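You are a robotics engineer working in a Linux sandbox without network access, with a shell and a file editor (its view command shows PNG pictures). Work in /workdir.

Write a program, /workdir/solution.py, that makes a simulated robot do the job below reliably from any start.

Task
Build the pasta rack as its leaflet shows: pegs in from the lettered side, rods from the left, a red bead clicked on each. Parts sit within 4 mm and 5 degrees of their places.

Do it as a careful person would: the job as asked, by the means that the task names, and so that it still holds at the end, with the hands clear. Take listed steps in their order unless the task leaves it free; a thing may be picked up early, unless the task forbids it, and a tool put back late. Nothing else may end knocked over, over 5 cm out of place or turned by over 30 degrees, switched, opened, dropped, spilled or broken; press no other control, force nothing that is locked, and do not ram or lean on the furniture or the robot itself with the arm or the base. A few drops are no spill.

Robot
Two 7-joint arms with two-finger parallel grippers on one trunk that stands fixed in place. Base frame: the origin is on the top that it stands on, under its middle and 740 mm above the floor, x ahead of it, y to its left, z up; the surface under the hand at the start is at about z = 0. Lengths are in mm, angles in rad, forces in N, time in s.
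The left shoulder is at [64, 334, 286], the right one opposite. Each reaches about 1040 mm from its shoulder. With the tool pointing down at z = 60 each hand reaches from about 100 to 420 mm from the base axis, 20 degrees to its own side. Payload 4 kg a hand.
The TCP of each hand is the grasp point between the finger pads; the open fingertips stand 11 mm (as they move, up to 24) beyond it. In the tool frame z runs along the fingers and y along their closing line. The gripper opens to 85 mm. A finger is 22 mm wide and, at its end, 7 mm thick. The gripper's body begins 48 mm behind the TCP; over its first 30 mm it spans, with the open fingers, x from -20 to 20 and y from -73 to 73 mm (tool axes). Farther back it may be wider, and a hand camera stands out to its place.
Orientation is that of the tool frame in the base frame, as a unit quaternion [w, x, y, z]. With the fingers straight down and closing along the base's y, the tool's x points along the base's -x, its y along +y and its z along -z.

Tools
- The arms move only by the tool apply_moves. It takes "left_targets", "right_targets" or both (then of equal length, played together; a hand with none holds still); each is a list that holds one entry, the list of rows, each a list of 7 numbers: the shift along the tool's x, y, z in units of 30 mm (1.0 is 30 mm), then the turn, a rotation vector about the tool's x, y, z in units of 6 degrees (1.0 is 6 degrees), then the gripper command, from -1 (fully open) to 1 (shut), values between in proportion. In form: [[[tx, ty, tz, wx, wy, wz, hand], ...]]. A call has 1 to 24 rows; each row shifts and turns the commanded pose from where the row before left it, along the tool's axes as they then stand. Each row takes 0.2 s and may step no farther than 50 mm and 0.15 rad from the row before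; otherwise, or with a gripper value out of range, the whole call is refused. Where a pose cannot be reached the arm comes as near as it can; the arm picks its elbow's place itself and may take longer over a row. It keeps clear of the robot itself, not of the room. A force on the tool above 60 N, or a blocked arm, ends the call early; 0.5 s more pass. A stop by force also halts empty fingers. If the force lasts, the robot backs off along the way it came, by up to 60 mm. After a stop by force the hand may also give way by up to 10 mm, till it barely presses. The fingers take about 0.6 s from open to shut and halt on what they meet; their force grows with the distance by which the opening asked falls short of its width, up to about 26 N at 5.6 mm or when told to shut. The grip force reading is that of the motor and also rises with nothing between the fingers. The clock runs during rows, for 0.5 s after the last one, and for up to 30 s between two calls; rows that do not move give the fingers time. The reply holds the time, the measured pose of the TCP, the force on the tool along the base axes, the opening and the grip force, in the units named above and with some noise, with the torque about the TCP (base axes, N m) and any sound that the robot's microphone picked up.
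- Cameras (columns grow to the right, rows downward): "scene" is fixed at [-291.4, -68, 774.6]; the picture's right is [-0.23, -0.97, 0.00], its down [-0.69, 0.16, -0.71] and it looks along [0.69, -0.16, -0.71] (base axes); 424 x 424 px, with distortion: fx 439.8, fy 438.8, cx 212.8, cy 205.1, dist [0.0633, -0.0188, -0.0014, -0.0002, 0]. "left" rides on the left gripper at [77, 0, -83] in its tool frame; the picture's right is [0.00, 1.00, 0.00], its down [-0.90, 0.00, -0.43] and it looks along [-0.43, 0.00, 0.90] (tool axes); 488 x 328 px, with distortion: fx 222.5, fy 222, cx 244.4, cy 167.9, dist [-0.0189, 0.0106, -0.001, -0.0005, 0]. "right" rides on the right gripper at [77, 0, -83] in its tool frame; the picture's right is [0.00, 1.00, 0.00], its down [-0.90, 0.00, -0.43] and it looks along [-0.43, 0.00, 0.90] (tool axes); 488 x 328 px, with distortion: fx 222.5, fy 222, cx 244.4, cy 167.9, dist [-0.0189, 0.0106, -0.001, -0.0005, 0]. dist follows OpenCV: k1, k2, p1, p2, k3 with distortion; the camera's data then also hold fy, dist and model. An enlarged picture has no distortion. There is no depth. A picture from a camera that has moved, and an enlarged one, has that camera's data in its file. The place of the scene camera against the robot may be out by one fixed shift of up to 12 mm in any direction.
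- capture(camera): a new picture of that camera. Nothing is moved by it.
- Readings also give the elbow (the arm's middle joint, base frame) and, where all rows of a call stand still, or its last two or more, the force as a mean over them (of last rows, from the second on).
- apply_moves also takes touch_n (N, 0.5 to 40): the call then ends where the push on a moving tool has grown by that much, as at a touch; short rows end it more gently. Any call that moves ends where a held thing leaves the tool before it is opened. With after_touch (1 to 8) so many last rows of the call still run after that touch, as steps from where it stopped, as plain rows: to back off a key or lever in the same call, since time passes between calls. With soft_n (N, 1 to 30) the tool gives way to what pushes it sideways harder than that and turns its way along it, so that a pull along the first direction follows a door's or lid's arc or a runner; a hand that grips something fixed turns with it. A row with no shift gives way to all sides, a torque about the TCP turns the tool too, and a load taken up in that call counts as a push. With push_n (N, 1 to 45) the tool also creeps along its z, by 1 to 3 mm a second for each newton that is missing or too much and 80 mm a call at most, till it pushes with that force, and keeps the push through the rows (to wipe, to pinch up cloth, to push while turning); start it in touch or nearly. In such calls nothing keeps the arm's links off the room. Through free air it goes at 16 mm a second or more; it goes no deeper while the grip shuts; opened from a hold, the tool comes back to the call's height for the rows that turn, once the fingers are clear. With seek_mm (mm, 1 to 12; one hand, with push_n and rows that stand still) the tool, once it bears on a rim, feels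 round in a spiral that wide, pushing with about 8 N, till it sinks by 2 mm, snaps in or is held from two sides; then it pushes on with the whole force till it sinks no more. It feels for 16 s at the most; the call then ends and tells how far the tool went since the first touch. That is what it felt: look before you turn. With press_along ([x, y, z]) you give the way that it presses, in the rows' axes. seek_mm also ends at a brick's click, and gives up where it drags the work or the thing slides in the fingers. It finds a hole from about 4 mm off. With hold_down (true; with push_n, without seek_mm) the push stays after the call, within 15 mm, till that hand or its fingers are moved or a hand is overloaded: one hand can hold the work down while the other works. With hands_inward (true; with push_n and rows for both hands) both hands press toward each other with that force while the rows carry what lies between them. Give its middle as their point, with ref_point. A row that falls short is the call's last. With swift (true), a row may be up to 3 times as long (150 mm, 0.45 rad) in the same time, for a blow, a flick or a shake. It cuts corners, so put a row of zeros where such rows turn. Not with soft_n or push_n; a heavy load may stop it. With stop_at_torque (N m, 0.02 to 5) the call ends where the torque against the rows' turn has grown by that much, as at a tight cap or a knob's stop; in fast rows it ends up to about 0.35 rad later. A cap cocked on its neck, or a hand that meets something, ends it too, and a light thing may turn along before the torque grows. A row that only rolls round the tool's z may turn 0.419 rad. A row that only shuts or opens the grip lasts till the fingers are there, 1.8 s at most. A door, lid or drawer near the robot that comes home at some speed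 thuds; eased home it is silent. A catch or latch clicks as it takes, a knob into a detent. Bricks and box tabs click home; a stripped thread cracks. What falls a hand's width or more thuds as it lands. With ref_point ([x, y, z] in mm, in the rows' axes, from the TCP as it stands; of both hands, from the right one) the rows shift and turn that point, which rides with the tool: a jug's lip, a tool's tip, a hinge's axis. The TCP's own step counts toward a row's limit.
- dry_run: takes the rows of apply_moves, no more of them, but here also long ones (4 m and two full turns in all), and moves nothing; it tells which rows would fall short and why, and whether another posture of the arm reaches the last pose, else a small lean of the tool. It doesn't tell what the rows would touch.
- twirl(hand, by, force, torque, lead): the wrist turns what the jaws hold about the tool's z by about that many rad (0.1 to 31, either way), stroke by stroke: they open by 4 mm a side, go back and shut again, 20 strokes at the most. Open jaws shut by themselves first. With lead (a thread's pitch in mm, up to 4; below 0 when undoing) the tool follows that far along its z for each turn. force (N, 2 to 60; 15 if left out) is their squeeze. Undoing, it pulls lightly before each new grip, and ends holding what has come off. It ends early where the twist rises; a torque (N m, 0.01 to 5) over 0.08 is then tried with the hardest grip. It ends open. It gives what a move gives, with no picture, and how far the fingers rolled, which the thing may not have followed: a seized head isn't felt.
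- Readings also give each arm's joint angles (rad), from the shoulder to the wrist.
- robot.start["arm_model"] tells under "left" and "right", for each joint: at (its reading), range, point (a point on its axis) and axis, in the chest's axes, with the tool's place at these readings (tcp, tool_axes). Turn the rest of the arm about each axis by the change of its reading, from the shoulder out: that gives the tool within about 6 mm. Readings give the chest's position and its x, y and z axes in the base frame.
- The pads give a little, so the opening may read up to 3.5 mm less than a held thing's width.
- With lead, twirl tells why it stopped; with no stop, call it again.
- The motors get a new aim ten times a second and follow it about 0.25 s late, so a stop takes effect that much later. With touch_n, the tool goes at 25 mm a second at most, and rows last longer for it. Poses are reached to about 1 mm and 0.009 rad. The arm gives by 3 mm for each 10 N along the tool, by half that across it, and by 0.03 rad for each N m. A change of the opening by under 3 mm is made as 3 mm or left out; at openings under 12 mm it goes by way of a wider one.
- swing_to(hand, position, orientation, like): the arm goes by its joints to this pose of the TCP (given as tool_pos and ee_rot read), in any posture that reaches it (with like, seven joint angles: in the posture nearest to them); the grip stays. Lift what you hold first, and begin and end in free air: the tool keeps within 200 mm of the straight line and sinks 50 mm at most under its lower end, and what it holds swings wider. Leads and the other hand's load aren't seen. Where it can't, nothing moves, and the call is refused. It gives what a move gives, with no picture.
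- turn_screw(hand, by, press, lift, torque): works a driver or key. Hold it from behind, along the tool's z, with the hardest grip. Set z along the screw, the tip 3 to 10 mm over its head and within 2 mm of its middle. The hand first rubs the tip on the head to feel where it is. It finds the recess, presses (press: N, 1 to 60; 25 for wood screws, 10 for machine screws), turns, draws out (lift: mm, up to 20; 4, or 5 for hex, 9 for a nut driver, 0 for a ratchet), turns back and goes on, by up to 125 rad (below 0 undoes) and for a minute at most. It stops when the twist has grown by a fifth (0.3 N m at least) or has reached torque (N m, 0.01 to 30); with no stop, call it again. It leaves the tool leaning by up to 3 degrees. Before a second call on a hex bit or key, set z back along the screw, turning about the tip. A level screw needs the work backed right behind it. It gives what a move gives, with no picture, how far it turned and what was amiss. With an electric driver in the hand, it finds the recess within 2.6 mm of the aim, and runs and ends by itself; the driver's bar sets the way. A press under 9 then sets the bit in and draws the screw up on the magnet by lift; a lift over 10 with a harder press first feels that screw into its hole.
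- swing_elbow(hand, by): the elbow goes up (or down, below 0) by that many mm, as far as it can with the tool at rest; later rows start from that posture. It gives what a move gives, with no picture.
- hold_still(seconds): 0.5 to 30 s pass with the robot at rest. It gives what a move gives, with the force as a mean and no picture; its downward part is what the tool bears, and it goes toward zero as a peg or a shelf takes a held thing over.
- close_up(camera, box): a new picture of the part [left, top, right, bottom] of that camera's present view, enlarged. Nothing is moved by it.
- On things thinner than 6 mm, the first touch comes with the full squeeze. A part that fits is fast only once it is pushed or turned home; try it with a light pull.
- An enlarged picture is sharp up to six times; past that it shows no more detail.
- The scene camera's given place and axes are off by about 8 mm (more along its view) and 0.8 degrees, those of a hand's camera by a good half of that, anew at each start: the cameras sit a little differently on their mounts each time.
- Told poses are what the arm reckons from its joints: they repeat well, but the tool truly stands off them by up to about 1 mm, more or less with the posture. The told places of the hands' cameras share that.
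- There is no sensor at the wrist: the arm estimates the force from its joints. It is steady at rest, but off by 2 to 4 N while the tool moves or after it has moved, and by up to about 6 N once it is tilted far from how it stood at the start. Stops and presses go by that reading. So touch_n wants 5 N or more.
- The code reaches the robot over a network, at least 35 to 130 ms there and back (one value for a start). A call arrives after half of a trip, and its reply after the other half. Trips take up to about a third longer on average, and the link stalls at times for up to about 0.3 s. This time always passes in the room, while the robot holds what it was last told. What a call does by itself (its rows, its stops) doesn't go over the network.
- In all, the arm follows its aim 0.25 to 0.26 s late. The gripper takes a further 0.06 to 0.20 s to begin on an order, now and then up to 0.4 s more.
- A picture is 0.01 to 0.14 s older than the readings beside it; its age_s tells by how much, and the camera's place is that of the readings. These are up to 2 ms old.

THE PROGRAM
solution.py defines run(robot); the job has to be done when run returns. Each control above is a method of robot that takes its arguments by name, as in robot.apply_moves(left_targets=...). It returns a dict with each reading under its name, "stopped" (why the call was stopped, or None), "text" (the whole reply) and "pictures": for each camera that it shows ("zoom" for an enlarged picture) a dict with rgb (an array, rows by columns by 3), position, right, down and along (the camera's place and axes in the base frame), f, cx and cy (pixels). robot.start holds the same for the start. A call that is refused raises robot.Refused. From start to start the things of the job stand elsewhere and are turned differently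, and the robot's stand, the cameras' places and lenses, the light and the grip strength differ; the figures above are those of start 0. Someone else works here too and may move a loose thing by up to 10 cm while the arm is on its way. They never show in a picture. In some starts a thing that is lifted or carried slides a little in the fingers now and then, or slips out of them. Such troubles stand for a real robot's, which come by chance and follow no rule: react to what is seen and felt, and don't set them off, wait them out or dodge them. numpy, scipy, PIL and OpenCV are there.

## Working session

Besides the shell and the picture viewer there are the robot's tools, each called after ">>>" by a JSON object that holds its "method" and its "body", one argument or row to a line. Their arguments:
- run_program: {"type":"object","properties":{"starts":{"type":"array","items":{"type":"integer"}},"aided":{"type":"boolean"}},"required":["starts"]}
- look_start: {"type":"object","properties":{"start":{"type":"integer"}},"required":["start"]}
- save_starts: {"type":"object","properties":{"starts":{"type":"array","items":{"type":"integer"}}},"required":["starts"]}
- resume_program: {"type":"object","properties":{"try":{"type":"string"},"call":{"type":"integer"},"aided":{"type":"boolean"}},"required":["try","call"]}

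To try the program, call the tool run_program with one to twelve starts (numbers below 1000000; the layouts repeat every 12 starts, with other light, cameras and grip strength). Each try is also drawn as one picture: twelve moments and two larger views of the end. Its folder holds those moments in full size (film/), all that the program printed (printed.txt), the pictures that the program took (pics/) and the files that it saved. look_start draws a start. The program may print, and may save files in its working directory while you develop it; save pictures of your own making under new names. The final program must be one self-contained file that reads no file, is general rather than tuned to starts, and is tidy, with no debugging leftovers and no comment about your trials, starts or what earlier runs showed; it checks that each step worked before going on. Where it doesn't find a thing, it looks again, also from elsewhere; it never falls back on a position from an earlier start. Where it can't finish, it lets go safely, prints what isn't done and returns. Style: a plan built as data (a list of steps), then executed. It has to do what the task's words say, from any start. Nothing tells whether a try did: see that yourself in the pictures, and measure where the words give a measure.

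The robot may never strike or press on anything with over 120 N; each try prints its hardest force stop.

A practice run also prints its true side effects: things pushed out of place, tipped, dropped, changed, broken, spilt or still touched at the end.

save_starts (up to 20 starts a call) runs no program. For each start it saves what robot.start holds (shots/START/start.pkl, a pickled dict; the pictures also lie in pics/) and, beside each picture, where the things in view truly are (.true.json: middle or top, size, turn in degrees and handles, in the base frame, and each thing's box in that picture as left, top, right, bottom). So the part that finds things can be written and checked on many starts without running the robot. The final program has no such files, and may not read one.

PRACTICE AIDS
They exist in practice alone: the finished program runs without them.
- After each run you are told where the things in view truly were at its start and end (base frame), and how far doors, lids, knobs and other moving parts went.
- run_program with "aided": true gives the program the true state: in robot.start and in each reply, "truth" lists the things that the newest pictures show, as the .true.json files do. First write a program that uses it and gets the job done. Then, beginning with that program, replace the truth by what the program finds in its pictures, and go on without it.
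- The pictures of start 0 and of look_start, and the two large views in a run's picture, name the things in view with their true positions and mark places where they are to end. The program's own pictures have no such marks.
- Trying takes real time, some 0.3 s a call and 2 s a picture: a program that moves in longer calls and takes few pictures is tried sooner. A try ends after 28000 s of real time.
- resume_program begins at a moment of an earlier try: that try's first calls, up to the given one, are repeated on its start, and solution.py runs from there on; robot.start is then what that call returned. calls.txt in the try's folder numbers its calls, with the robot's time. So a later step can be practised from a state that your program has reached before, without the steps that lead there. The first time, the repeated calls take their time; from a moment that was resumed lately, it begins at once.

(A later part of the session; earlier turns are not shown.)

View /tmp/m.png

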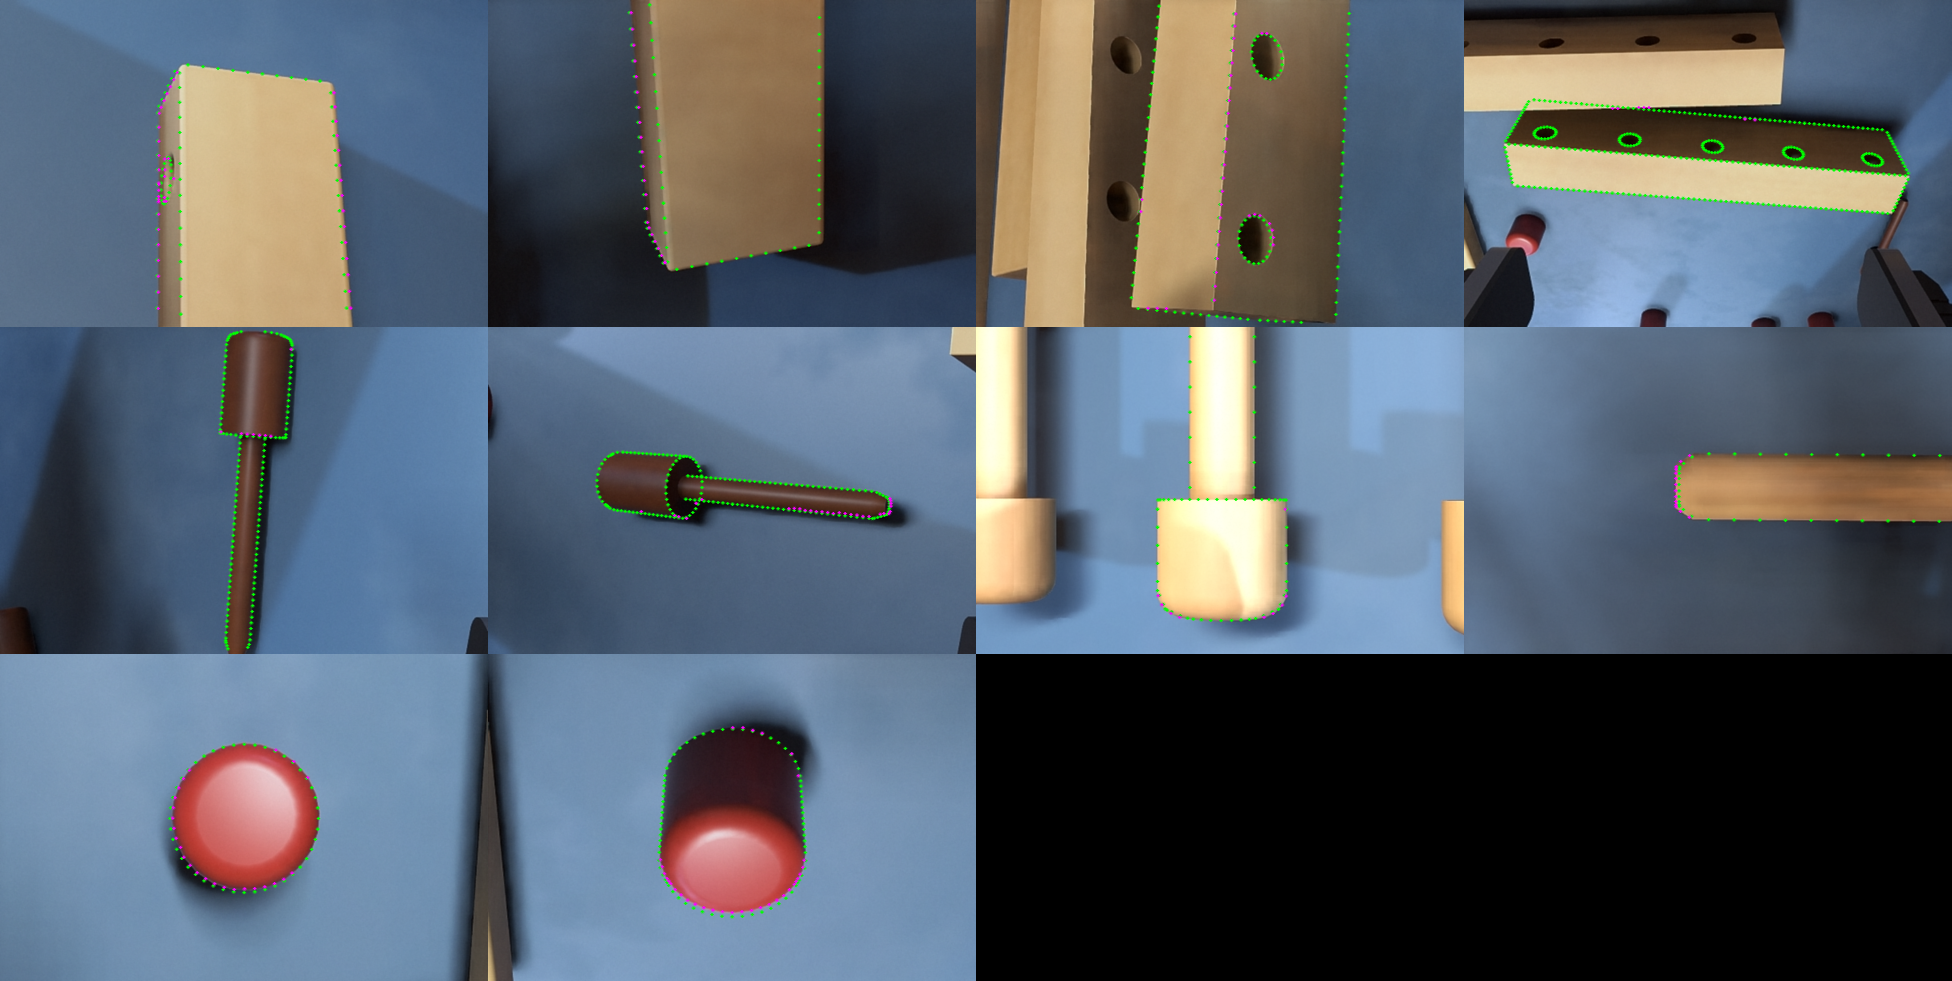

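```bash
cd /workdir; ls; ls src dev runs; cat dev/build.sh; cat src/a_geometry.py src/b_shapes.py src/b_shapes2.py
```

```text
__pycache__
dev
pics
runs
shots
solution.py
src
start0
dev:
base.py
build.sh
dims.py
dims2.py
footdims.py
handgrid.py
lib.py
mont.py
ortho0.py
proto.py
t_arm.py
x1.py

runs:
002_start5
003_start5
004_start5
005_start10
006_start10

src:
a_geometry.py
b_shapes.py
b_shapes2.py
c_fit.py
d_arms.py
e_rig.py
#!/bin/bash
# build.sh [extra files]: joins the sources into solution.py
cd /workdir; cat src/*.py "$@" > solution.py; python3 -m py_compile solution.py
"""Builds the pasta rack: posts, pegs, cross bars, rods and beads, in the leaflet's order.

Lengths are in mm and poses are 4 x 4 matrices. In the foot's frame x runs from left to right
as seen from the lettered side, y away from that side and z up.
"""
import itertools
from collections import namedtuple

import cv2
import numpy as np
from scipy.spatial.transform import Rotation

HANDS = ("left", "right")
X, Y, Z = np.eye(3)


class Trouble(Exception):
    """A step went wrong in a way that another attempt may mend."""


# ------------------------------------------------------------------ geometry

def unit(v):
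    v = np.asarray(v, float)
    return v / np.linalg.norm(v, axis=-1, keepdims=True)


def pose(position=(0, 0, 0), axes=None):
    T = np.eye(4)
    T[:3, 3] = position
    if axes is not None:
        T[:3, :3] = axes
    return T


def shift(x=0.0, y=0.0, z=0.0):
    return pose((x, y, z))


def turn(axis, degrees):
    return pose(axes=cv2.Rodrigues(np.asarray(axis, float) * np.radians(degrees))[0])


def twist(d):
    """The pose for three shifts and a rotation vector in degrees."""
    return pose(d[:3], cv2.Rodrigues(np.radians(d[3:]))[0])


def untwist(T):
    return np.r_[T[:3, 3], np.degrees(Rotation.from_matrix(T[:3, :3]).as_rotvec())]


def inv(T):
    return pose(-T[:3, :3].T @ T[:3, 3], T[:3, :3].T)


def carry(T, points):
    return np.asarray(points, float) @ T[:3, :3].T + T[:3, 3]


def moved(T, by):
    """T shifted along the base's axes."""
    return pose(by) @ T


def facing(position, z, x):
    """A pose with its z along z and its x as near to x as can be."""
    z = unit(z)
    x = unit(x - z * np.dot(x, z))
    return pose(position, np.column_stack([x, np.cross(z, x), z]))


def between(A, B, share):
    d = untwist(inv(A) @ B)
    return A @ twist(d * share)


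def apart(A, B):
    """Distance in mm and angle in degrees from one pose to another."""
    d = untwist(inv(A) @ B)
    return np.linalg.norm(d[:3]), np.linalg.norm(d[3:])


def heading(v):
    return np.degrees(np.arctan2(v[1], v[0]))


def on_table(x, y, yaw, z=0.0):
    return shift(x, y, z) @ turn(Z, yaw)


def other(hand):
    return HANDS[1 - HANDS.index(hand)]


# ------------------------------------------------------------------ the parts' shapes

class Shape:
    """A wire model of blocks, holes and turned parts, with boxes that stand for its bulk.

    Each of its marks is a point on an edge: place, tangent, the normals of the two faces that
    meet there, the edge's rounding, whether it shows only in outline, and the edge's number.
    """

    def __init__(self, spacing=3.0):
        self.spacing, self.boxes, self.solid, self.rounds = spacing, [], [], []
        self.marks, self.flanks = np.zeros((0, 15)), np.zeros((0, 5))

    def mark(self, points, tangents, side_a, side_b, rounding=0.0, smooth=False):
        number = self.marks[-1, 14] + 1 if len(self.marks) else 0
        columns = [np.broadcast_to(c, points.shape) for c in (points, tangents, side_a, side_b, (rounding, smooth, number))]
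        self.marks = np.vstack([self.marks, np.hstack(columns)])
        return self

    def edge(self, a, b, side_a, side_b, rounding=0.0):
        count = max(4, int(np.linalg.norm(b - a) / self.spacing))
        shares = (np.arange(count)[:, None] + 0.8) / (count + 0.6)
        return self.mark(a + (b - a) * shares, unit(b - a), side_a, side_b, rounding)

    def bulk(self, centre, size):
        self.boxes.append((np.array(centre, float), np.array(size, float) / 2))
        return self

    def block(self, centre, size, rounding=0.0, skip=lambda middle: False):
        centre, half = self.bulk(centre, size).boxes[-1]
        self.solid.append((centre, half - rounding - 0.1))
        for k, a, b in itertools.product(range(3), (-1, 1), (-1, 1)):
            along, side_a, side_b = np.eye(3)[k], a * np.eye(3)[(k + 1) % 3], b * np.eye(3)[(k + 2) % 3]
            middle = centre + (half - rounding) * (side_a + side_b)
            if not skip(middle):
                self.edge(middle - half * along, middle + half * along, side_a, side_b, rounding)
        return self

    def window(self, centre, half_a, half_b, normal):
        """The rim of a rectangular opening in a face."""
        for (a, b), side in itertools.product(((half_a, half_b), (half_b, half_a)), (-1, 1)):
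            self.edge(centre + side * a - b, centre + side * a + b, normal, normal)
        return self

    def hole(self, centre, normal, radius):
        outward = circle(radius) @ facing(centre, normal, np.roll(np.abs(normal), 1))[:3, :3].T
        return self.mark(centre + radius * outward, np.cross(normal, outward), normal, normal)

    def turned(self, profile):
        """A part turned about z; profile holds (radius, z, sharp) from its lower to its upper end."""
        points = np.array([(0, profile[0][1])] + [p[:2] for p in profile] + [(0, profile[-1][1])], float)
        normals = unit(np.diff(points, axis=0)[:, ::-1] * (1, -1))
        for k, (radius, z, sharp) in enumerate(profile):
            outward = circle(radius)
            faces = [n[0] * outward + n[1] * Z for n in normals[k:k + 2]]
            if normals[k, 0] * normals[k + 1, 1] > normals[k, 1] * normals[k + 1, 0]:
                self.mark(radius * outward + z * Z, np.cross(Z, outward), *faces, smooth=not sharp)
        for k, (a, b, normal) in enumerate(zip(points, points[1:], normals)):
            if normal[0] > 0.1:
                count = int(np.linalg.norm(b - a) / self.spacing) + 2
                line = a + (b - a) * (np.arange(count)[:, None] + 0.5) / count
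                self.flanks = np.vstack([self.flanks, np.column_stack([line, np.tile((*normal, -1 - k), (count, 1))])])
        return self

    def round_bulk(self, radius, low, high):
        self.rounds.append((radius, low, high))
        return self.bulk((0, 0, (low + high) / 2), (2 * radius, 2 * radius, high - low))

    def outline(self, eye):
        """Points, tangents and edge numbers of all that shows from the eye."""
        marks = self.marks
        to_eye = unit(eye - marks[:, :3])
        a, b = marks[:, 6:9], marks[:, 9:12]
        facing_a, facing_b = (to_eye * a).sum(1), (to_eye * b).sum(1)
        rim = facing_a * facing_b < 0
        outward = unit(np.where(rim[:, None], a * np.abs(facing_b)[:, None] + b * np.abs(facing_a)[:, None], a + b))
        shows = rim | ((np.minimum(facing_a, facing_b) > 0.15) & (marks[:, 13] == 0))
        parts = [np.column_stack([marks[:, :3] + marks[:, 12:13] * outward, marks[:, 3:6], marks[:, 14]])[shows]]
        radius, z, across, along, number = self.flanks.T
        cosine = (radius - along * (eye[2] - z) / across) / max(np.hypot(eye[0], eye[1]), 1e-6)
        for side in (-1, 1):
            angle = np.arctan2(eye[1], eye[0]) + side * np.arccos(np.clip(cosine, -1, 1))
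            c, s = np.cos(angle), np.sin(angle)
            parts.append(np.column_stack([radius * c, radius * s, z, -along * c, -along * s, across,
                                          number + side / 4])[np.abs(cosine) < 1])
        marks = np.vstack(parts)
        points, keep = marks[:, :3], np.ones(len(marks), bool)
        for centre, half in self.solid:
            keep &= ~behind_box(eye, points, centre, half)
        for radius, low, high in self.rounds:
            for z in np.linspace(low + 3, high - 0.3, 6):
                share = (z - eye[2]) / (points[:, 2] - eye[2] + 1e-9)
                crossing = eye[:2] + share[:, None] * (points[:, :2] - eye[:2])
                keep &= ~((share > 0) & (share < 0.97) & (np.linalg.norm(crossing, axis=1) < radius - 0.5))
        return points[keep], marks[keep, 3:6], marks[keep, 6]


def circle(radius):
    angle = np.linspace(0, 2 * np.pi, max(20, int(4 * radius)), endpoint=False)
    return np.column_stack([np.cos(angle), np.sin(angle), 0 * angle])


def corners(shape):
    signs = np.array(list(itertools.product((-1, 1), repeat=3)))
    return np.vstack([centre + half * signs for centre, half in shape.boxes])


def tip_reach(opening):
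    """How far the fingertips stand beyond the TCP."""
    return 24 - 57 + np.sqrt(57 ** 2 - (opening / 2 - 5.5) ** 2)


def finger_shape(opening):
    shape, tip, pad = Shape().bulk((0, 0, -75), (40, 84, 54)), tip_reach(opening), opening / 2
    for side in (-1, 1):
        shape.bulk((0, side * (pad + 4), tip - 19), (22, 8, 40))
        shape.bulk((0, side * (pad + 8), tip - 24), (22, 16, 38))
        shape.bulk((0, side * (pad + 20), tip - 46), (38, 40, 22))
        shape.bulk((0, side * (pad / 2 + 40), tip - 72), (38, 80 - pad, 34))
    return shape


PLATE, SOCKET_X, SOCKET_TOP, SOCKET_SIDE, PEG_Z = 18.0, 115.0, 54.0, 27.0, 39.0
POST_LENGTH, POST_HOLE = 230.0, 20.0
BAR_HEIGHT, BAR_SIDE, BAR_HOLE_Z, BAR_SINK = 43.0, 14.0, 31.0, 20.0
BAR_HOLES = (-88.0, -44.0, 0.0, 44.0, 88.0)
PEG_HEAD, PEG_SHANK, ROD_HEAD, ROD_SHAFT, BEAD_LENGTH = 24.0, 54.0, 18.0, 271.0, 21.0


def foot_shape(rounding=1.5, socket_rounding=0.5):
    shape = Shape().block((0, 0, PLATE / 2), (300, 130, PLATE), rounding)
    for x in (-SOCKET_X, SOCKET_X):
        shape.block((x, 0, (PLATE + SOCKET_TOP) / 2), (42, 2 * SOCKET_SIDE, SOCKET_TOP - PLATE), socket_rounding,
                    skip=lambda middle: middle[2] < PLATE + 2)
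        shape.window(np.array([x, 0, SOCKET_TOP - 0.2]), 9.35 * X, 15.3 * Y, Z)
        for side in (-1, 1):
            shape.hole(np.array([x, side * SOCKET_SIDE, PEG_Z]), side * Y, 3.6)
    return shape


def post_shape(rounding=1.0):
    shape = Shape().block((0, 0, POST_LENGTH / 2), (18, 30, POST_LENGTH), rounding)
    for side in (-1, 1):
        shape.hole(np.array([0, side * 15, POST_HOLE]), side * Y, 4.2)
    return shape


def bar_shape():
    shape = Shape().block((0, 0, BAR_HEIGHT / 2), (2 * BAR_SIDE, 210, BAR_HEIGHT))
    for y, side in itertools.product(BAR_HOLES, (-1, 1)):
        shape.hole(np.array([side * BAR_SIDE, y, BAR_HOLE_Z]), side * X, 5.45)
    return shape


def pin_shape(head_radius, head, dome, radius, length, tip_radius, chamfer, spacing):
    """A peg or rod along z, with its origin where the head meets the shaft."""
    profile = [(head_radius - dome, -head, 0), (head_radius - 0.3 * dome, 0.3 * dome - head, 0), (head_radius, dome - head, 0),
               (head_radius, 0, 1), (radius, 0, 0), (radius, length - chamfer, 0), (tip_radius, length, 0)]
    return Shape(spacing).turned(profile).round_bulk(head_radius, -head, 0).round_bulk(radius, 0, length)


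def bead_shape():
    """A bead along z, with its origin in the mouth of its hole."""
    profile = [(11, 0, 1), (11, BEAD_LENGTH - 3, 0), (10.1, BEAD_LENGTH - 0.9, 0), (8, BEAD_LENGTH, 0)]
    return Shape(1.5).turned(profile).round_bulk(11, 0, BEAD_LENGTH)


SHAPES = {"foot": foot_shape(), "post": post_shape(), "bar": bar_shape(), "bead": bead_shape(),
          "peg": pin_shape(8, PEG_HEAD, 2, 3, PEG_SHANK, 1.9, 3, 1.5),
          "rod": pin_shape(10, ROD_HEAD, 4, 5, ROD_SHAFT, 3, 2.5, 4)}


class Thing:
    """Something on the table: its kind, its shape and where it was last seen."""

    def __init__(self, kind, T, shape=None):
        self.kind, self.T, self.shape = kind, T, shape or SHAPES[kind]

    @property
    def middle(self):
        points = corners(self.shape)
        return carry(self.T, (points.min(0) + points.max(0)) / 2)
```

```bash
cd /workdir; cat src/c_fit.py src/d_arms.py
```

```text
# ------------------------------------------------------------------ pictures and edge fitting

class Loose:
    """A pose that a fit may adjust, each of its six freedoms by about its leeway."""

    def __init__(self, T, leeway):
        self.prior, self.leeway, self.d = T, np.array(leeway, float), np.zeros(6)
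        self.doubt = self.leeway.copy()

    @property
    def T(self):
        return self.prior @ twist(self.d)


class View:
    """One picture, with where its camera stood and what the robot hid in it."""

    def __init__(self, picture, mount, hand=None, lens=None, opening=0.0, balls=np.zeros((0, 4))):
        self.rgb = np.asarray(picture["rgb"])
        self.height, self.width = self.rgb.shape[:2]
        axes = np.column_stack([picture["right"], picture["down"], picture["along"]])
        self.told = pose(picture["position"], Rotation.from_matrix(axes).as_matrix())
        self.f = np.array([picture["f"], picture.get("fy", picture["f"])], float)
        self.centre = np.array([picture["cx"], picture["cy"]], float) - 0.5
        self.dist = picture.get("dist")
        self.mount, self.hand, self.lens, self.opening, self.balls = mount, hand, lens, opening, balls
        self.slack = Loose(np.eye(4), (0.3, 0.3, 0.3, 0.06, 0.06, 0.06))

    @property
    def camera(self):
        return self.told @ self.mount.T @ self.slack.T

    @property
    def tool(self):
        """The pose of the tool that bears this camera."""
        return self.told @ inv(self.lens)

    def of(self, T):
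        return inv(self.camera) @ T

    def of_held(self, T):
        return inv(self.lens @ self.mount.T) @ T

    def hides(self, seen, margin=1.5):
        """Which points, given in the camera's frame, lie behind a part of the robot."""
        balls = carry(inv(self.camera), self.balls[:, :3])
        length = np.linalg.norm(seen, axis=1, keepdims=True)
        along = seen / length @ balls.T
        hidden = (((balls ** 2).sum(1) - along ** 2 < self.balls[:, 3] ** 2) & (along > 0) & (along < length)).any(1)
        if self.hand:
            camera = self.lens @ self.mount.T
            for centre, half in finger_shape(self.opening).boxes:
                hidden |= behind_box(camera[:3, 3], carry(camera, seen), centre, half + margin)
        return hidden

    def pixels(self, q):
        """Pixels of points given in the camera's frame; far outside for what is out of sight."""
        depth = np.maximum(q[..., 2:], 1e-3)
        xy = q[..., :2] / depth
        r2 = (xy ** 2).sum(-1, keepdims=True)
        if self.dist is not None:
            k1, k2, p1, p2 = self.dist[:4]
            x, y = xy[..., :1], xy[..., 1:]
            xy = xy * (1 + k1 * r2 + k2 * r2 ** 2) + np.concatenate(
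                [2 * p1 * x * y + p2 * (r2 + 2 * x * x), 2 * p2 * x * y + p1 * (r2 + 2 * y * y)], -1)
        return np.where(r2 < 2.5, xy * self.f + self.centre, -1e4)

    def project(self, points):
        return self.pixels(carry(inv(self.camera), points))

    def inside(self, uv, border=2):
        return ((uv >= border) & (uv <= np.array([self.width, self.height]) - 1 - border)).all(-1)


def sample(image, uv):
    uv = np.asarray(uv, np.float32)
    flat = uv.reshape(-1, 2)
    rows = -(-len(flat) // 1000)
    padded = np.zeros((max(rows, 1) * 1000, 2), np.float32)
    padded[:len(flat)] = flat
    out = cv2.remap(image, padded.reshape(-1, 1000, 2), None, cv2.INTER_LINEAR, borderMode=cv2.BORDER_REPLICATE)
    return out.reshape((-1,) + image.shape[2:])[:len(flat)].reshape(uv.shape[:-1] + image.shape[2:])


def behind_box(eye, points, centre, half):
    """Whether the sight line from the eye to each point passes through an upright box."""
    ray = points - eye
    ray = np.where(np.abs(ray) < 1e-9, 1e-9, ray)
    a, b = (centre - half - eye) / ray, (centre + half - eye) / ray
    enter, leave = np.minimum(a, b).max(-1), np.maximum(a, b).min(-1)
    return (enter < leave) & (enter < 1) & (leave > 0)


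class Sight:
    """A shape in a view; place() gives its pose in that camera's frame."""

    def __init__(self, view, shape, place, screens=()):
        self.view, self.shape, self.place, self.screens = view, shape, place, screens
        self.support, self.count = 0.0, 0

    def outline(self):
        """The points of the shape's edges that should show, with their tangents and edge numbers."""
        T = self.place()
        points, tangents, edge = self.shape.outline(inv(T)[:3, 3])
        seen = carry(T, points)
        keep = self.view.inside(self.view.pixels(seen), 4) & ~self.view.hides(seen)
        for shape, place, margin in self.screens:
            back = inv(place())
            for centre, half in shape.boxes:
                keep &= ~behind_box(back[:3, 3], carry(back, seen), centre, half + margin)
        return points[keep], tangents[keep], edge[keep]

    def profiles(self, reach):
        """Edge strength across each outline point, out to reach mm on both sides."""
        points, tangents, edge = self.outline()
        T, view = self.place(), self.view
        uv = view.pixels(carry(T, points))
        along = view.pixels(carry(T, points + tangents * 0.1)) - uv
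        along /= np.linalg.norm(along, axis=1, keepdims=True) + 1e-9
        normal = along[:, ::-1] * (1, -1)
        scale = view.f[0] / np.median(carry(T, points)[:, 2]) if len(points) else 1.0
        span = max(reach * scale, 2.5)
        step = max(0.5, span / 30)
        offsets = np.arange(-np.ceil(span / step), np.ceil(span / step) + 1) * step
        image = cv2.GaussianBlur(view.rgb.astype(np.float32), (0, 0), max(0.8, step))
        line = uv[:, None] + offsets[:, None] * normal[:, None]
        gap = max(0.75, step) * normal[:, None]
        sides = [sum(sample(image, line + side * gap + k * along[:, None]) for k in (-2, 0, 2)) / 3
                 for side in (-1, 1)]
        change = (sides[1] - sides[0]) / (np.maximum(sides[0], sides[1]).mean(-1, keepdims=True) + 25)
        grey = change.mean(-1)
        strength = np.sqrt(grey ** 2 + 4 * ((change - grey[..., None]) ** 2).mean(-1))
        steep = np.linalg.norm(sides[1] - sides[0], axis=-1)
        strength[~view.inside(line)] = 0
        return points, edge, uv, normal, offsets, strength, steep, scale

    def match(self, reach):
        """Pairs each outline point with the likeliest edge in the picture."""
        points, edge, uv, normal, offsets, strength, steep, self.scale = self.profiles(reach)
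        peak = np.zeros_like(strength)
        peak[:, 1:-1] = (steep[:, 1:-1] >= steep[:, :-2]) & (steep[:, 1:-1] > steep[:, 2:])
        worth = np.sqrt(np.minimum(strength, 0.25))
        shared = np.zeros_like(worth)
        for number in np.unique(edge):
            rows = edge == number
            shared[rows] = cv2.blur(worth[rows], (3, 9))
        score = peak * (strength > 0.02) * worth * shared * np.exp(-0.8 * (offsets / offsets[-1]) ** 2)
        best = np.clip(score.argmax(1), 1, len(offsets) - 2)
        rows = np.arange(len(points))
        found = score[rows, best] > 0
        a, b, c = (steep[rows, best + k] for k in (-1, 0, 1))
        fine = np.clip(0.5 * (a - c) / np.minimum(a - 2 * b + c, -1e-6), -0.5, 0.5)
        offset = offsets[best] + fine * (offsets[1] - offsets[0])
        self.count = len(points)
        self.points, self.normal, self.edge = points[found], normal[found], edge[found]
        self.target = (uv + offset[:, None] * normal)[found]
        self.trust = np.minimum(strength[rows, best][found] / 0.1, 1.0)

    def errors(self):
        return ((self.view.pixels(carry(self.place(), self.points)) - self.target) * self.normal).sum(1)


def fit(sights, looses, reaches=(5, 3, 1.5, 1, 0.7)):
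    """Adjusts the loose poses till the shapes' edges lie on the pictures' edges."""
    free = [(loose, k) for loose in looses for k in range(6) if loose.leeway[k] > 0]
    leeway = np.array([loose.leeway[k] for loose, k in free])
    for reach in reaches:
        for sight in sights:
            sight.match(reach)
        scale = np.concatenate([np.full(len(s.points), s.scale) for s in sights])
        trust = np.concatenate([s.trust for s in sights])
        noise = 1.5 + 0.6 * scale
        errors = np.concatenate([s.errors() for s in sights])
        slopes = np.zeros((len(errors), len(free)))
        for column, (loose, k) in enumerate(free):
            loose.d[k] += 0.01
            slopes[:, column] = (np.concatenate([s.errors() for s in sights]) - errors) / 0.01
            loose.d[k] -= 0.01
        slopes[np.abs(slopes) > 1e3] = 0
        now = np.array([loose.d[k] for loose, k in free])
        step = np.zeros(len(free))
        for share in (1.0, 0.6, 0.4, 0.3, 0.25, 0.25):
            width = np.maximum(share * reach * scale, 0.6)
            weight = trust / noise ** 2 / (1 + ((errors + slopes @ step) / width) ** 2) ** 2
            hessian = slopes.T @ (slopes * weight[:, None]) + np.diag(leeway ** -2)
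            step = -np.linalg.solve(hessian, slopes.T @ (weight * errors) + now / leeway ** 2)
        for (loose, k), change, doubt in zip(free, step, np.sqrt(np.diag(np.linalg.inv(hessian)))):
            loose.d[k] += change
            loose.doubt[k] = doubt
    for sight in sights:
        close = np.abs(sight.errors()) < 0.7 + 0.3 * sight.scale
        sight.support = float((close * np.minimum(2 * sight.trust, 1)).sum() / max(sight.count, 1))
    return sum(s.support * s.count for s in sights) / max(sum(s.count for s in sights), 1)


# ------------------------------------------------------------------ the arms' kinematics and bulk

WRIST = 309.5
LIMIT_MARGIN = 0.12
TRUNK = np.array([[0, 0, 25, 55], [0, 0, 65, 50], [-50, 0, 80, 50]] + [[-45, 0, z, 34] for z in range(120, 1150, 40)], float)


def hand_balls(opening):
    """Balls (x, y, z, radius) in the tool's frame that fill the hand."""
    tip, pad = tip_reach(opening), opening / 2
    outer = np.array([0, 56 + 0.1 * opening, -62 - 0.22 * opening])
    knuckle, root = np.array([0, pad + 21, tip - 47]), np.array([0, 13, -78])
    finger = [(x, pad + 3.5, tip - 3.5, 4) for x in (-7.5, 0, 7.5)]
    finger += [(x, pad + 7, tip - z, 8) for x in (-4, 4) for z in (13, 22, 31)]
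    finger += [(*(knuckle + (outer - knuckle) * s), 16) for s in (0, 0.35, 0.7, 1)]
    finger += [(*(np.array([x, pad + 7, tip - 42]) * (1 - s) + s * (root + x * X)), 11)
               for x in (-11, 11) for s in (0, 0.33, 0.66)]
    finger += [(0, 22, -72, 25), (64, 33, -151, 24)]
    finger = np.array(finger, float)
    body = [(0, 0, -68, 23), (0, 0, -122, 48), (83, 0, -96, 25), (55, 0, -112, 15), (64, 0, -151, 22)]
    body += [(0, 0, z, 48) for z in (-165, -200, -235, -270)]
    return np.vstack([finger, finger * (1, -1, 1, 1), body])


def spin(axis, angles):
    K = np.cross(np.eye(3), axis)
    return np.eye(3) + np.sin(angles)[:, None, None] * K + (1 - np.cos(angles))[:, None, None] * (K @ K)


class Arm:
    """One arm's kinematics, for many postures at once."""

    def __init__(self, model, chest):
        self.at = np.array(model["at"])
        self.low, self.high = np.array(model["range"]).T
        self.axis = unit(np.array(model["axis"]) @ chest[:3, :3].T)
        self.point = carry(chest, model["point"])
        axes = Rotation.from_matrix(np.array(model["tool_axes"]).T).as_matrix()
        self.home = chest @ pose(model["tcp"], axes)
        self.shoulder = np.r_[self.point[0, :2], self.point[1, 2]]
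        self.upper, self.fore = (np.linalg.norm(self.point[k + 2] - self.point[k]) for k in (1, 3))
        turns, _ = self.links(np.zeros((1, 7)))
        upright = np.array([turns[k][0] @ self.axis[k] for k in range(7)])
        self.sense = np.sign([upright[k, 1 if k % 2 else 2] for k in range(7)])
        self.upright = self.tool(np.zeros((1, 7)))[0, :3, :3]
        self.column = np.array([(*self.shoulder[:2], z, 52) for z in range(20, 240, 35)] + [(*self.shoulder, 70)])

    def links(self, q):
        R, t, turns, shifts = np.eye(3)[None], np.zeros((1, 3)), [], []
        for k in range(7):
            step = spin(self.axis[k], q[:, k] - self.at[k])
            t = t + (R @ (self.point[k] - step @ self.point[k])[..., None])[..., 0]
            R = R @ step
            turns.append(R)
            shifts.append(t)
        return turns, shifts

    def tool(self, q, links=None):
        turns, shifts = links or self.links(q)
        T = np.tile(np.eye(4), (len(q), 1, 1))
        T[:, :3, :3], T[:, :3, 3] = turns[6], shifts[6]
        return T @ self.home

    def solve(self, T, q, rounds=6):
        """The postures nearest to q that put the tool at T, and which of them truly do."""
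        for k in range(rounds + 1):
            turns, shifts = links = self.links(q)
            now = self.tool(q, links)
            error = np.hstack([(T[:3, 3] - now[:, :3, 3]) / 300,
                               0.5 * np.cross(now[:, :3, :3], T[:3, :3], axis=-2).sum(-1)])
            if k == rounds or np.abs(error).max() < 3e-4:
                break
            axes = np.stack([R @ a for R, a in zip(turns, self.axis)], 1)
            points = np.stack([R @ p + t for R, t, p in zip(turns, shifts, self.point)], 1)
            J = np.concatenate([np.cross(axes, now[:, None, :3, 3] - points) / 300, axes], 2)
            pull = np.linalg.solve(J.transpose(0, 2, 1) @ J + 1e-3 * np.eye(6), error[..., None])
            q = q + np.clip((J @ pull)[..., 0], -0.3, 0.3)
        return q, (np.abs(error).max(1) < 3e-3) & (self.room(q) > 0)

    def room(self, q):
        """How far the postures stay from the joints' limits, beyond a margin."""
        return np.minimum(q - self.low, self.high - q).min(-1) - LIMIT_MARGIN

    def postures(self, T, swivels=(0, -20, 20, -40, 40, -65, 65)):
        """Postures for a tool pose, with the elbow swung by these angles from its highest place."""
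        reach = T[:3, 3] - WRIST * T[:3, 2] - self.shoulder
        span = np.linalg.norm(reach)
        if not abs(self.upper - self.fore) + 20 < span < self.upper + self.fore - 12:
            return np.zeros((0, 7))
        axes = facing(X, reach, Z + 1e-3 * X)[:3, :3]
        ahead = (self.upper ** 2 - self.fore ** 2 + span ** 2) / (2 * span)
        swivel, shoulder, wrist = np.array(list(itertools.product(np.radians(swivels), (1, -1), (1, -1)))).T
        elbow = ahead * axes[:, 2] + np.sqrt(self.upper ** 2 - ahead ** 2) * (
            np.cos(swivel)[:, None] * axes[:, 0] + np.sin(swivel)[:, None] * axes[:, 1])
        R, angles = np.eye(3)[None], []
        for way, sign in ((elbow, shoulder), (reach - elbow, 1), (T[:3, :3] @ self.upright.T[:, 2], wrist)):
            local = (R.transpose(0, 2, 1) @ unit(way)[..., None])[..., 0]
            angles += [np.arctan2(sign * local[:, 1], sign * local[:, 0]), sign * np.arccos(np.clip(local[:, 2], -1, 1))]
            R = R @ spin(Z, angles[-2]) @ spin(Y, angles[-1])
        rest = R.transpose(0, 2, 1) @ T[:3, :3] @ self.upright.T
        q = np.column_stack(angles + [np.arctan2(rest[:, 1, 0], rest[:, 0, 0])]) * self.sense
        q, good = self.solve(T, q[self.room(q) > -0.1]) if (self.room(q) > -0.1).any() else (q, np.zeros(len(q), bool))
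        return q[good]

    def balls(self, q, tool_balls):
        """Centres and radii of the balls that fill the arm's links and what its tool bears."""
        turns, shifts = links = self.links(q)
        shoulder, elbow, wrist = (turns[k] @ self.point[k] + shifts[k] for k in (1, 3, 5))
        limbs = [shoulder + (elbow - shoulder) * s for s in np.linspace(0.15, 1, 7)]
        limbs += [elbow + (wrist - elbow) * s for s in np.linspace(0.2, 1, 6)]
        T = self.tool(q, links)
        borne = tool_balls[:, :3] @ T[:, :3, :3].transpose(0, 2, 1) + T[:, None, :3, 3]
        radii = np.r_[62, 56, 54, 54, 56, 62, 72, 60, 52, 48, 48, 50, 58, tool_balls[:, 3]]
        return np.concatenate([np.stack(limbs, 1), borne], 1), radii


LIMB_BALLS = 13


class Space:
    """The room that one arm, with given balls on its tool, has among boxes, walls and other balls."""

    def __init__(self, arm, tool_balls, boxes, walls, others):
        self.arm, self.tool_balls, self.boxes, self.walls, self.others = arm, tool_balls, boxes, walls, others

    def clearance(self, q):
        centres, radii = self.arm.balls(q, self.tool_balls)
        padded = radii + np.where(radii > 40, 12, 0)
        gaps = centres[..., 2] - radii + 1
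        for normal, offset in self.walls:
            gaps = np.minimum(gaps, offset - centres @ normal - padded)
        top = max((box[2][1][2] for box in self.boxes), default=0)
        rows, columns = np.nonzero(centres[..., 2] - padded < top + 40)
        near, size, least = centres[rows, columns], padded[columns], gaps[rows, columns]
        for back, half, (low, high) in self.boxes:
            close = np.nonzero(((near > low - size[:, None] - 40) & (near < high + size[:, None] + 40)).all(1))[0]
            beyond = np.abs(carry(back, near[close])) - half
            distance = np.linalg.norm(np.maximum(beyond, 0), axis=1) + np.minimum(beyond.max(1), 0)
            least[close] = np.minimum(least[close], distance - size[close])
        gaps[rows, columns] = least
        least = gaps.min(1)
        for balls, first, margin in ((self.others, 0, 14), (self.arm.column, 8, 8)):
            part = centres[:, first:]
            square = (part ** 2).sum(-1)[..., None] - 2 * part @ balls[:, :3].T + (balls[:, :3] ** 2).sum(-1)
            distance = np.sqrt(np.maximum(square, 0)) - balls[:, 3]
            least = np.minimum(least, (distance.min(2) - radii[first:]).min(1) - margin)
        own = np.linalg.norm(centres[:, LIMB_BALLS:, None] - centres[:, None, :8], axis=-1) - radii[:8]
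        return np.minimum(np.minimum(least, (own.min(2) - radii[LIMB_BALLS:]).min(1)), 40)

    def follow(self, poses, starts=None):
        """Postures along straight moves through the poses: (postures, step, joint), and a cost for each."""
        path = [poses[0]]
        for a, b in zip(poses, poses[1:]):
            far, angle = apart(a, b)
            count = int(max(far / 25, angle / 8)) + 1
            path += [glide(a, b, (k + 1) / count) for k in range(count)]
        q = self.arm.postures(poses[0]) if starts is None else starts
        trail, least = q[:, None][:, :0], np.full(len(q), np.inf)
        for T in path:
            if not len(q):
                break
            new, good = self.arm.solve(T, q)
            least = np.minimum(least, self.clearance(new))
            good &= (least > 0) & (np.abs(new - q).max(1) < 0.5)
            trail, q, least = np.concatenate([trail, new[:, None]], 1)[good], new[good], least[good]
        if not len(q):
            return trail, least
        strain = np.maximum(0.35 - self.arm.room(trail).min(1), 0) * 4
        strain += np.maximum(0.3 - np.abs(trail[..., 5]).min(1), 0) * 4 + np.maximum(0.6 - trail[..., 3].min(1), 0) * 4
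        return trail, strain + np.maximum(12 - least, 0) * 0.15 + np.abs(trail[:, -1] - trail[:, 0]).max(1) * 0.5

    def route(self, start, goal, random):
        """Postures from start to goal with clear straight swings between them, or None."""
        ends = np.array([start, goal])
        spare = np.minimum(self.clearance(ends) - 1.5, 22)

        def clear(a, b):
            q = np.linspace(a, b, int(np.abs(b - a).max() / 0.035) + 2)
            away = np.abs(q[:, None] - ends).max(2)
            needed = np.minimum((spare + 60 * np.maximum(away - 0.05, 0)).min(1), 22)
            return all((self.clearance(q[k::4]) >= needed[k::4]).all() for k in (2, 0, 1, 3) if len(q) > k)

        if clear(start, goal):
            return [start, goal]
        trees = [[[start]], [[goal]]]
        low, high = self.arm.low + LIMIT_MARGIN, self.arm.high - LIMIT_MARGIN
        for attempt in range(900):
            mine, theirs = trees[attempt % 2], trees[1 - attempt % 2]
            aim = np.clip(start + (goal - start) * random.random() + random.normal(0, 0.25 + attempt / 400, 7), low, high)
            trail = min(mine, key=lambda t: np.linalg.norm(t[-1] - aim))
            new = trail[-1] + (aim - trail[-1]) * min(1, 0.6 / np.linalg.norm(aim - trail[-1]))
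            if clear(trail[-1], new):
                mine.append(trail + [new])
                link = min(theirs, key=lambda t: np.linalg.norm(t[-1] - new))
                if clear(new, link[-1]):
                    way = (trail + [new] + link[::-1])[::1 if attempt % 2 == 0 else -1]
                    return shorten(way, clear, random)
        return None


def glide(A, B, share):
    """The pose part of the way along a straight, evenly turning move."""
    return pose(A[:3, 3] + (B[:3, 3] - A[:3, 3]) * share, between(A, B, share)[:3, :3])


def shorten(way, clear, random):
    for _ in range(12):
        k = 0
        while k < len(way) - 2:
            if clear(way[k], way[k + 2]):
                del way[k + 1]
            else:
                k += 1
        if len(way) > 2:
            k = random.integers(1, len(way) - 1)
            new = way[k] + (way[k - 1] + way[k + 1] - 2 * way[k]) * 0.2
            if clear(way[k - 1], new) and clear(new, way[k + 1]):
                way[k] = new
    return way


def placed_boxes(shape, T, margin=0.0):
    """A shape's boxes as the clearance test wants them."""
    boxes = []
    for centre, half in shape.boxes:
        frame, extent = T @ pose(centre), np.abs(T[:3, :3]) @ (half + margin)
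        boxes.append((inv(frame), half + margin, (frame[:3, 3] - extent, frame[:3, 3] + extent)))
    return boxes


def filling_balls(shape, T):
    """Balls that fill a shape's boxes, for a thing in the hand."""
    balls = []
    for centre, half in shape.boxes:
        radius = min(half.min(), 15)
        axes = [np.linspace(radius - h, h - radius, int(np.ceil((h - radius) / max(radius, 8))) + 1) for h in half]
        points = carry(T, centre + np.array(list(itertools.product(*axes))))
        balls.append(np.column_stack([points, np.full(len(points), radius)]))
    return np.vstack(balls)
```

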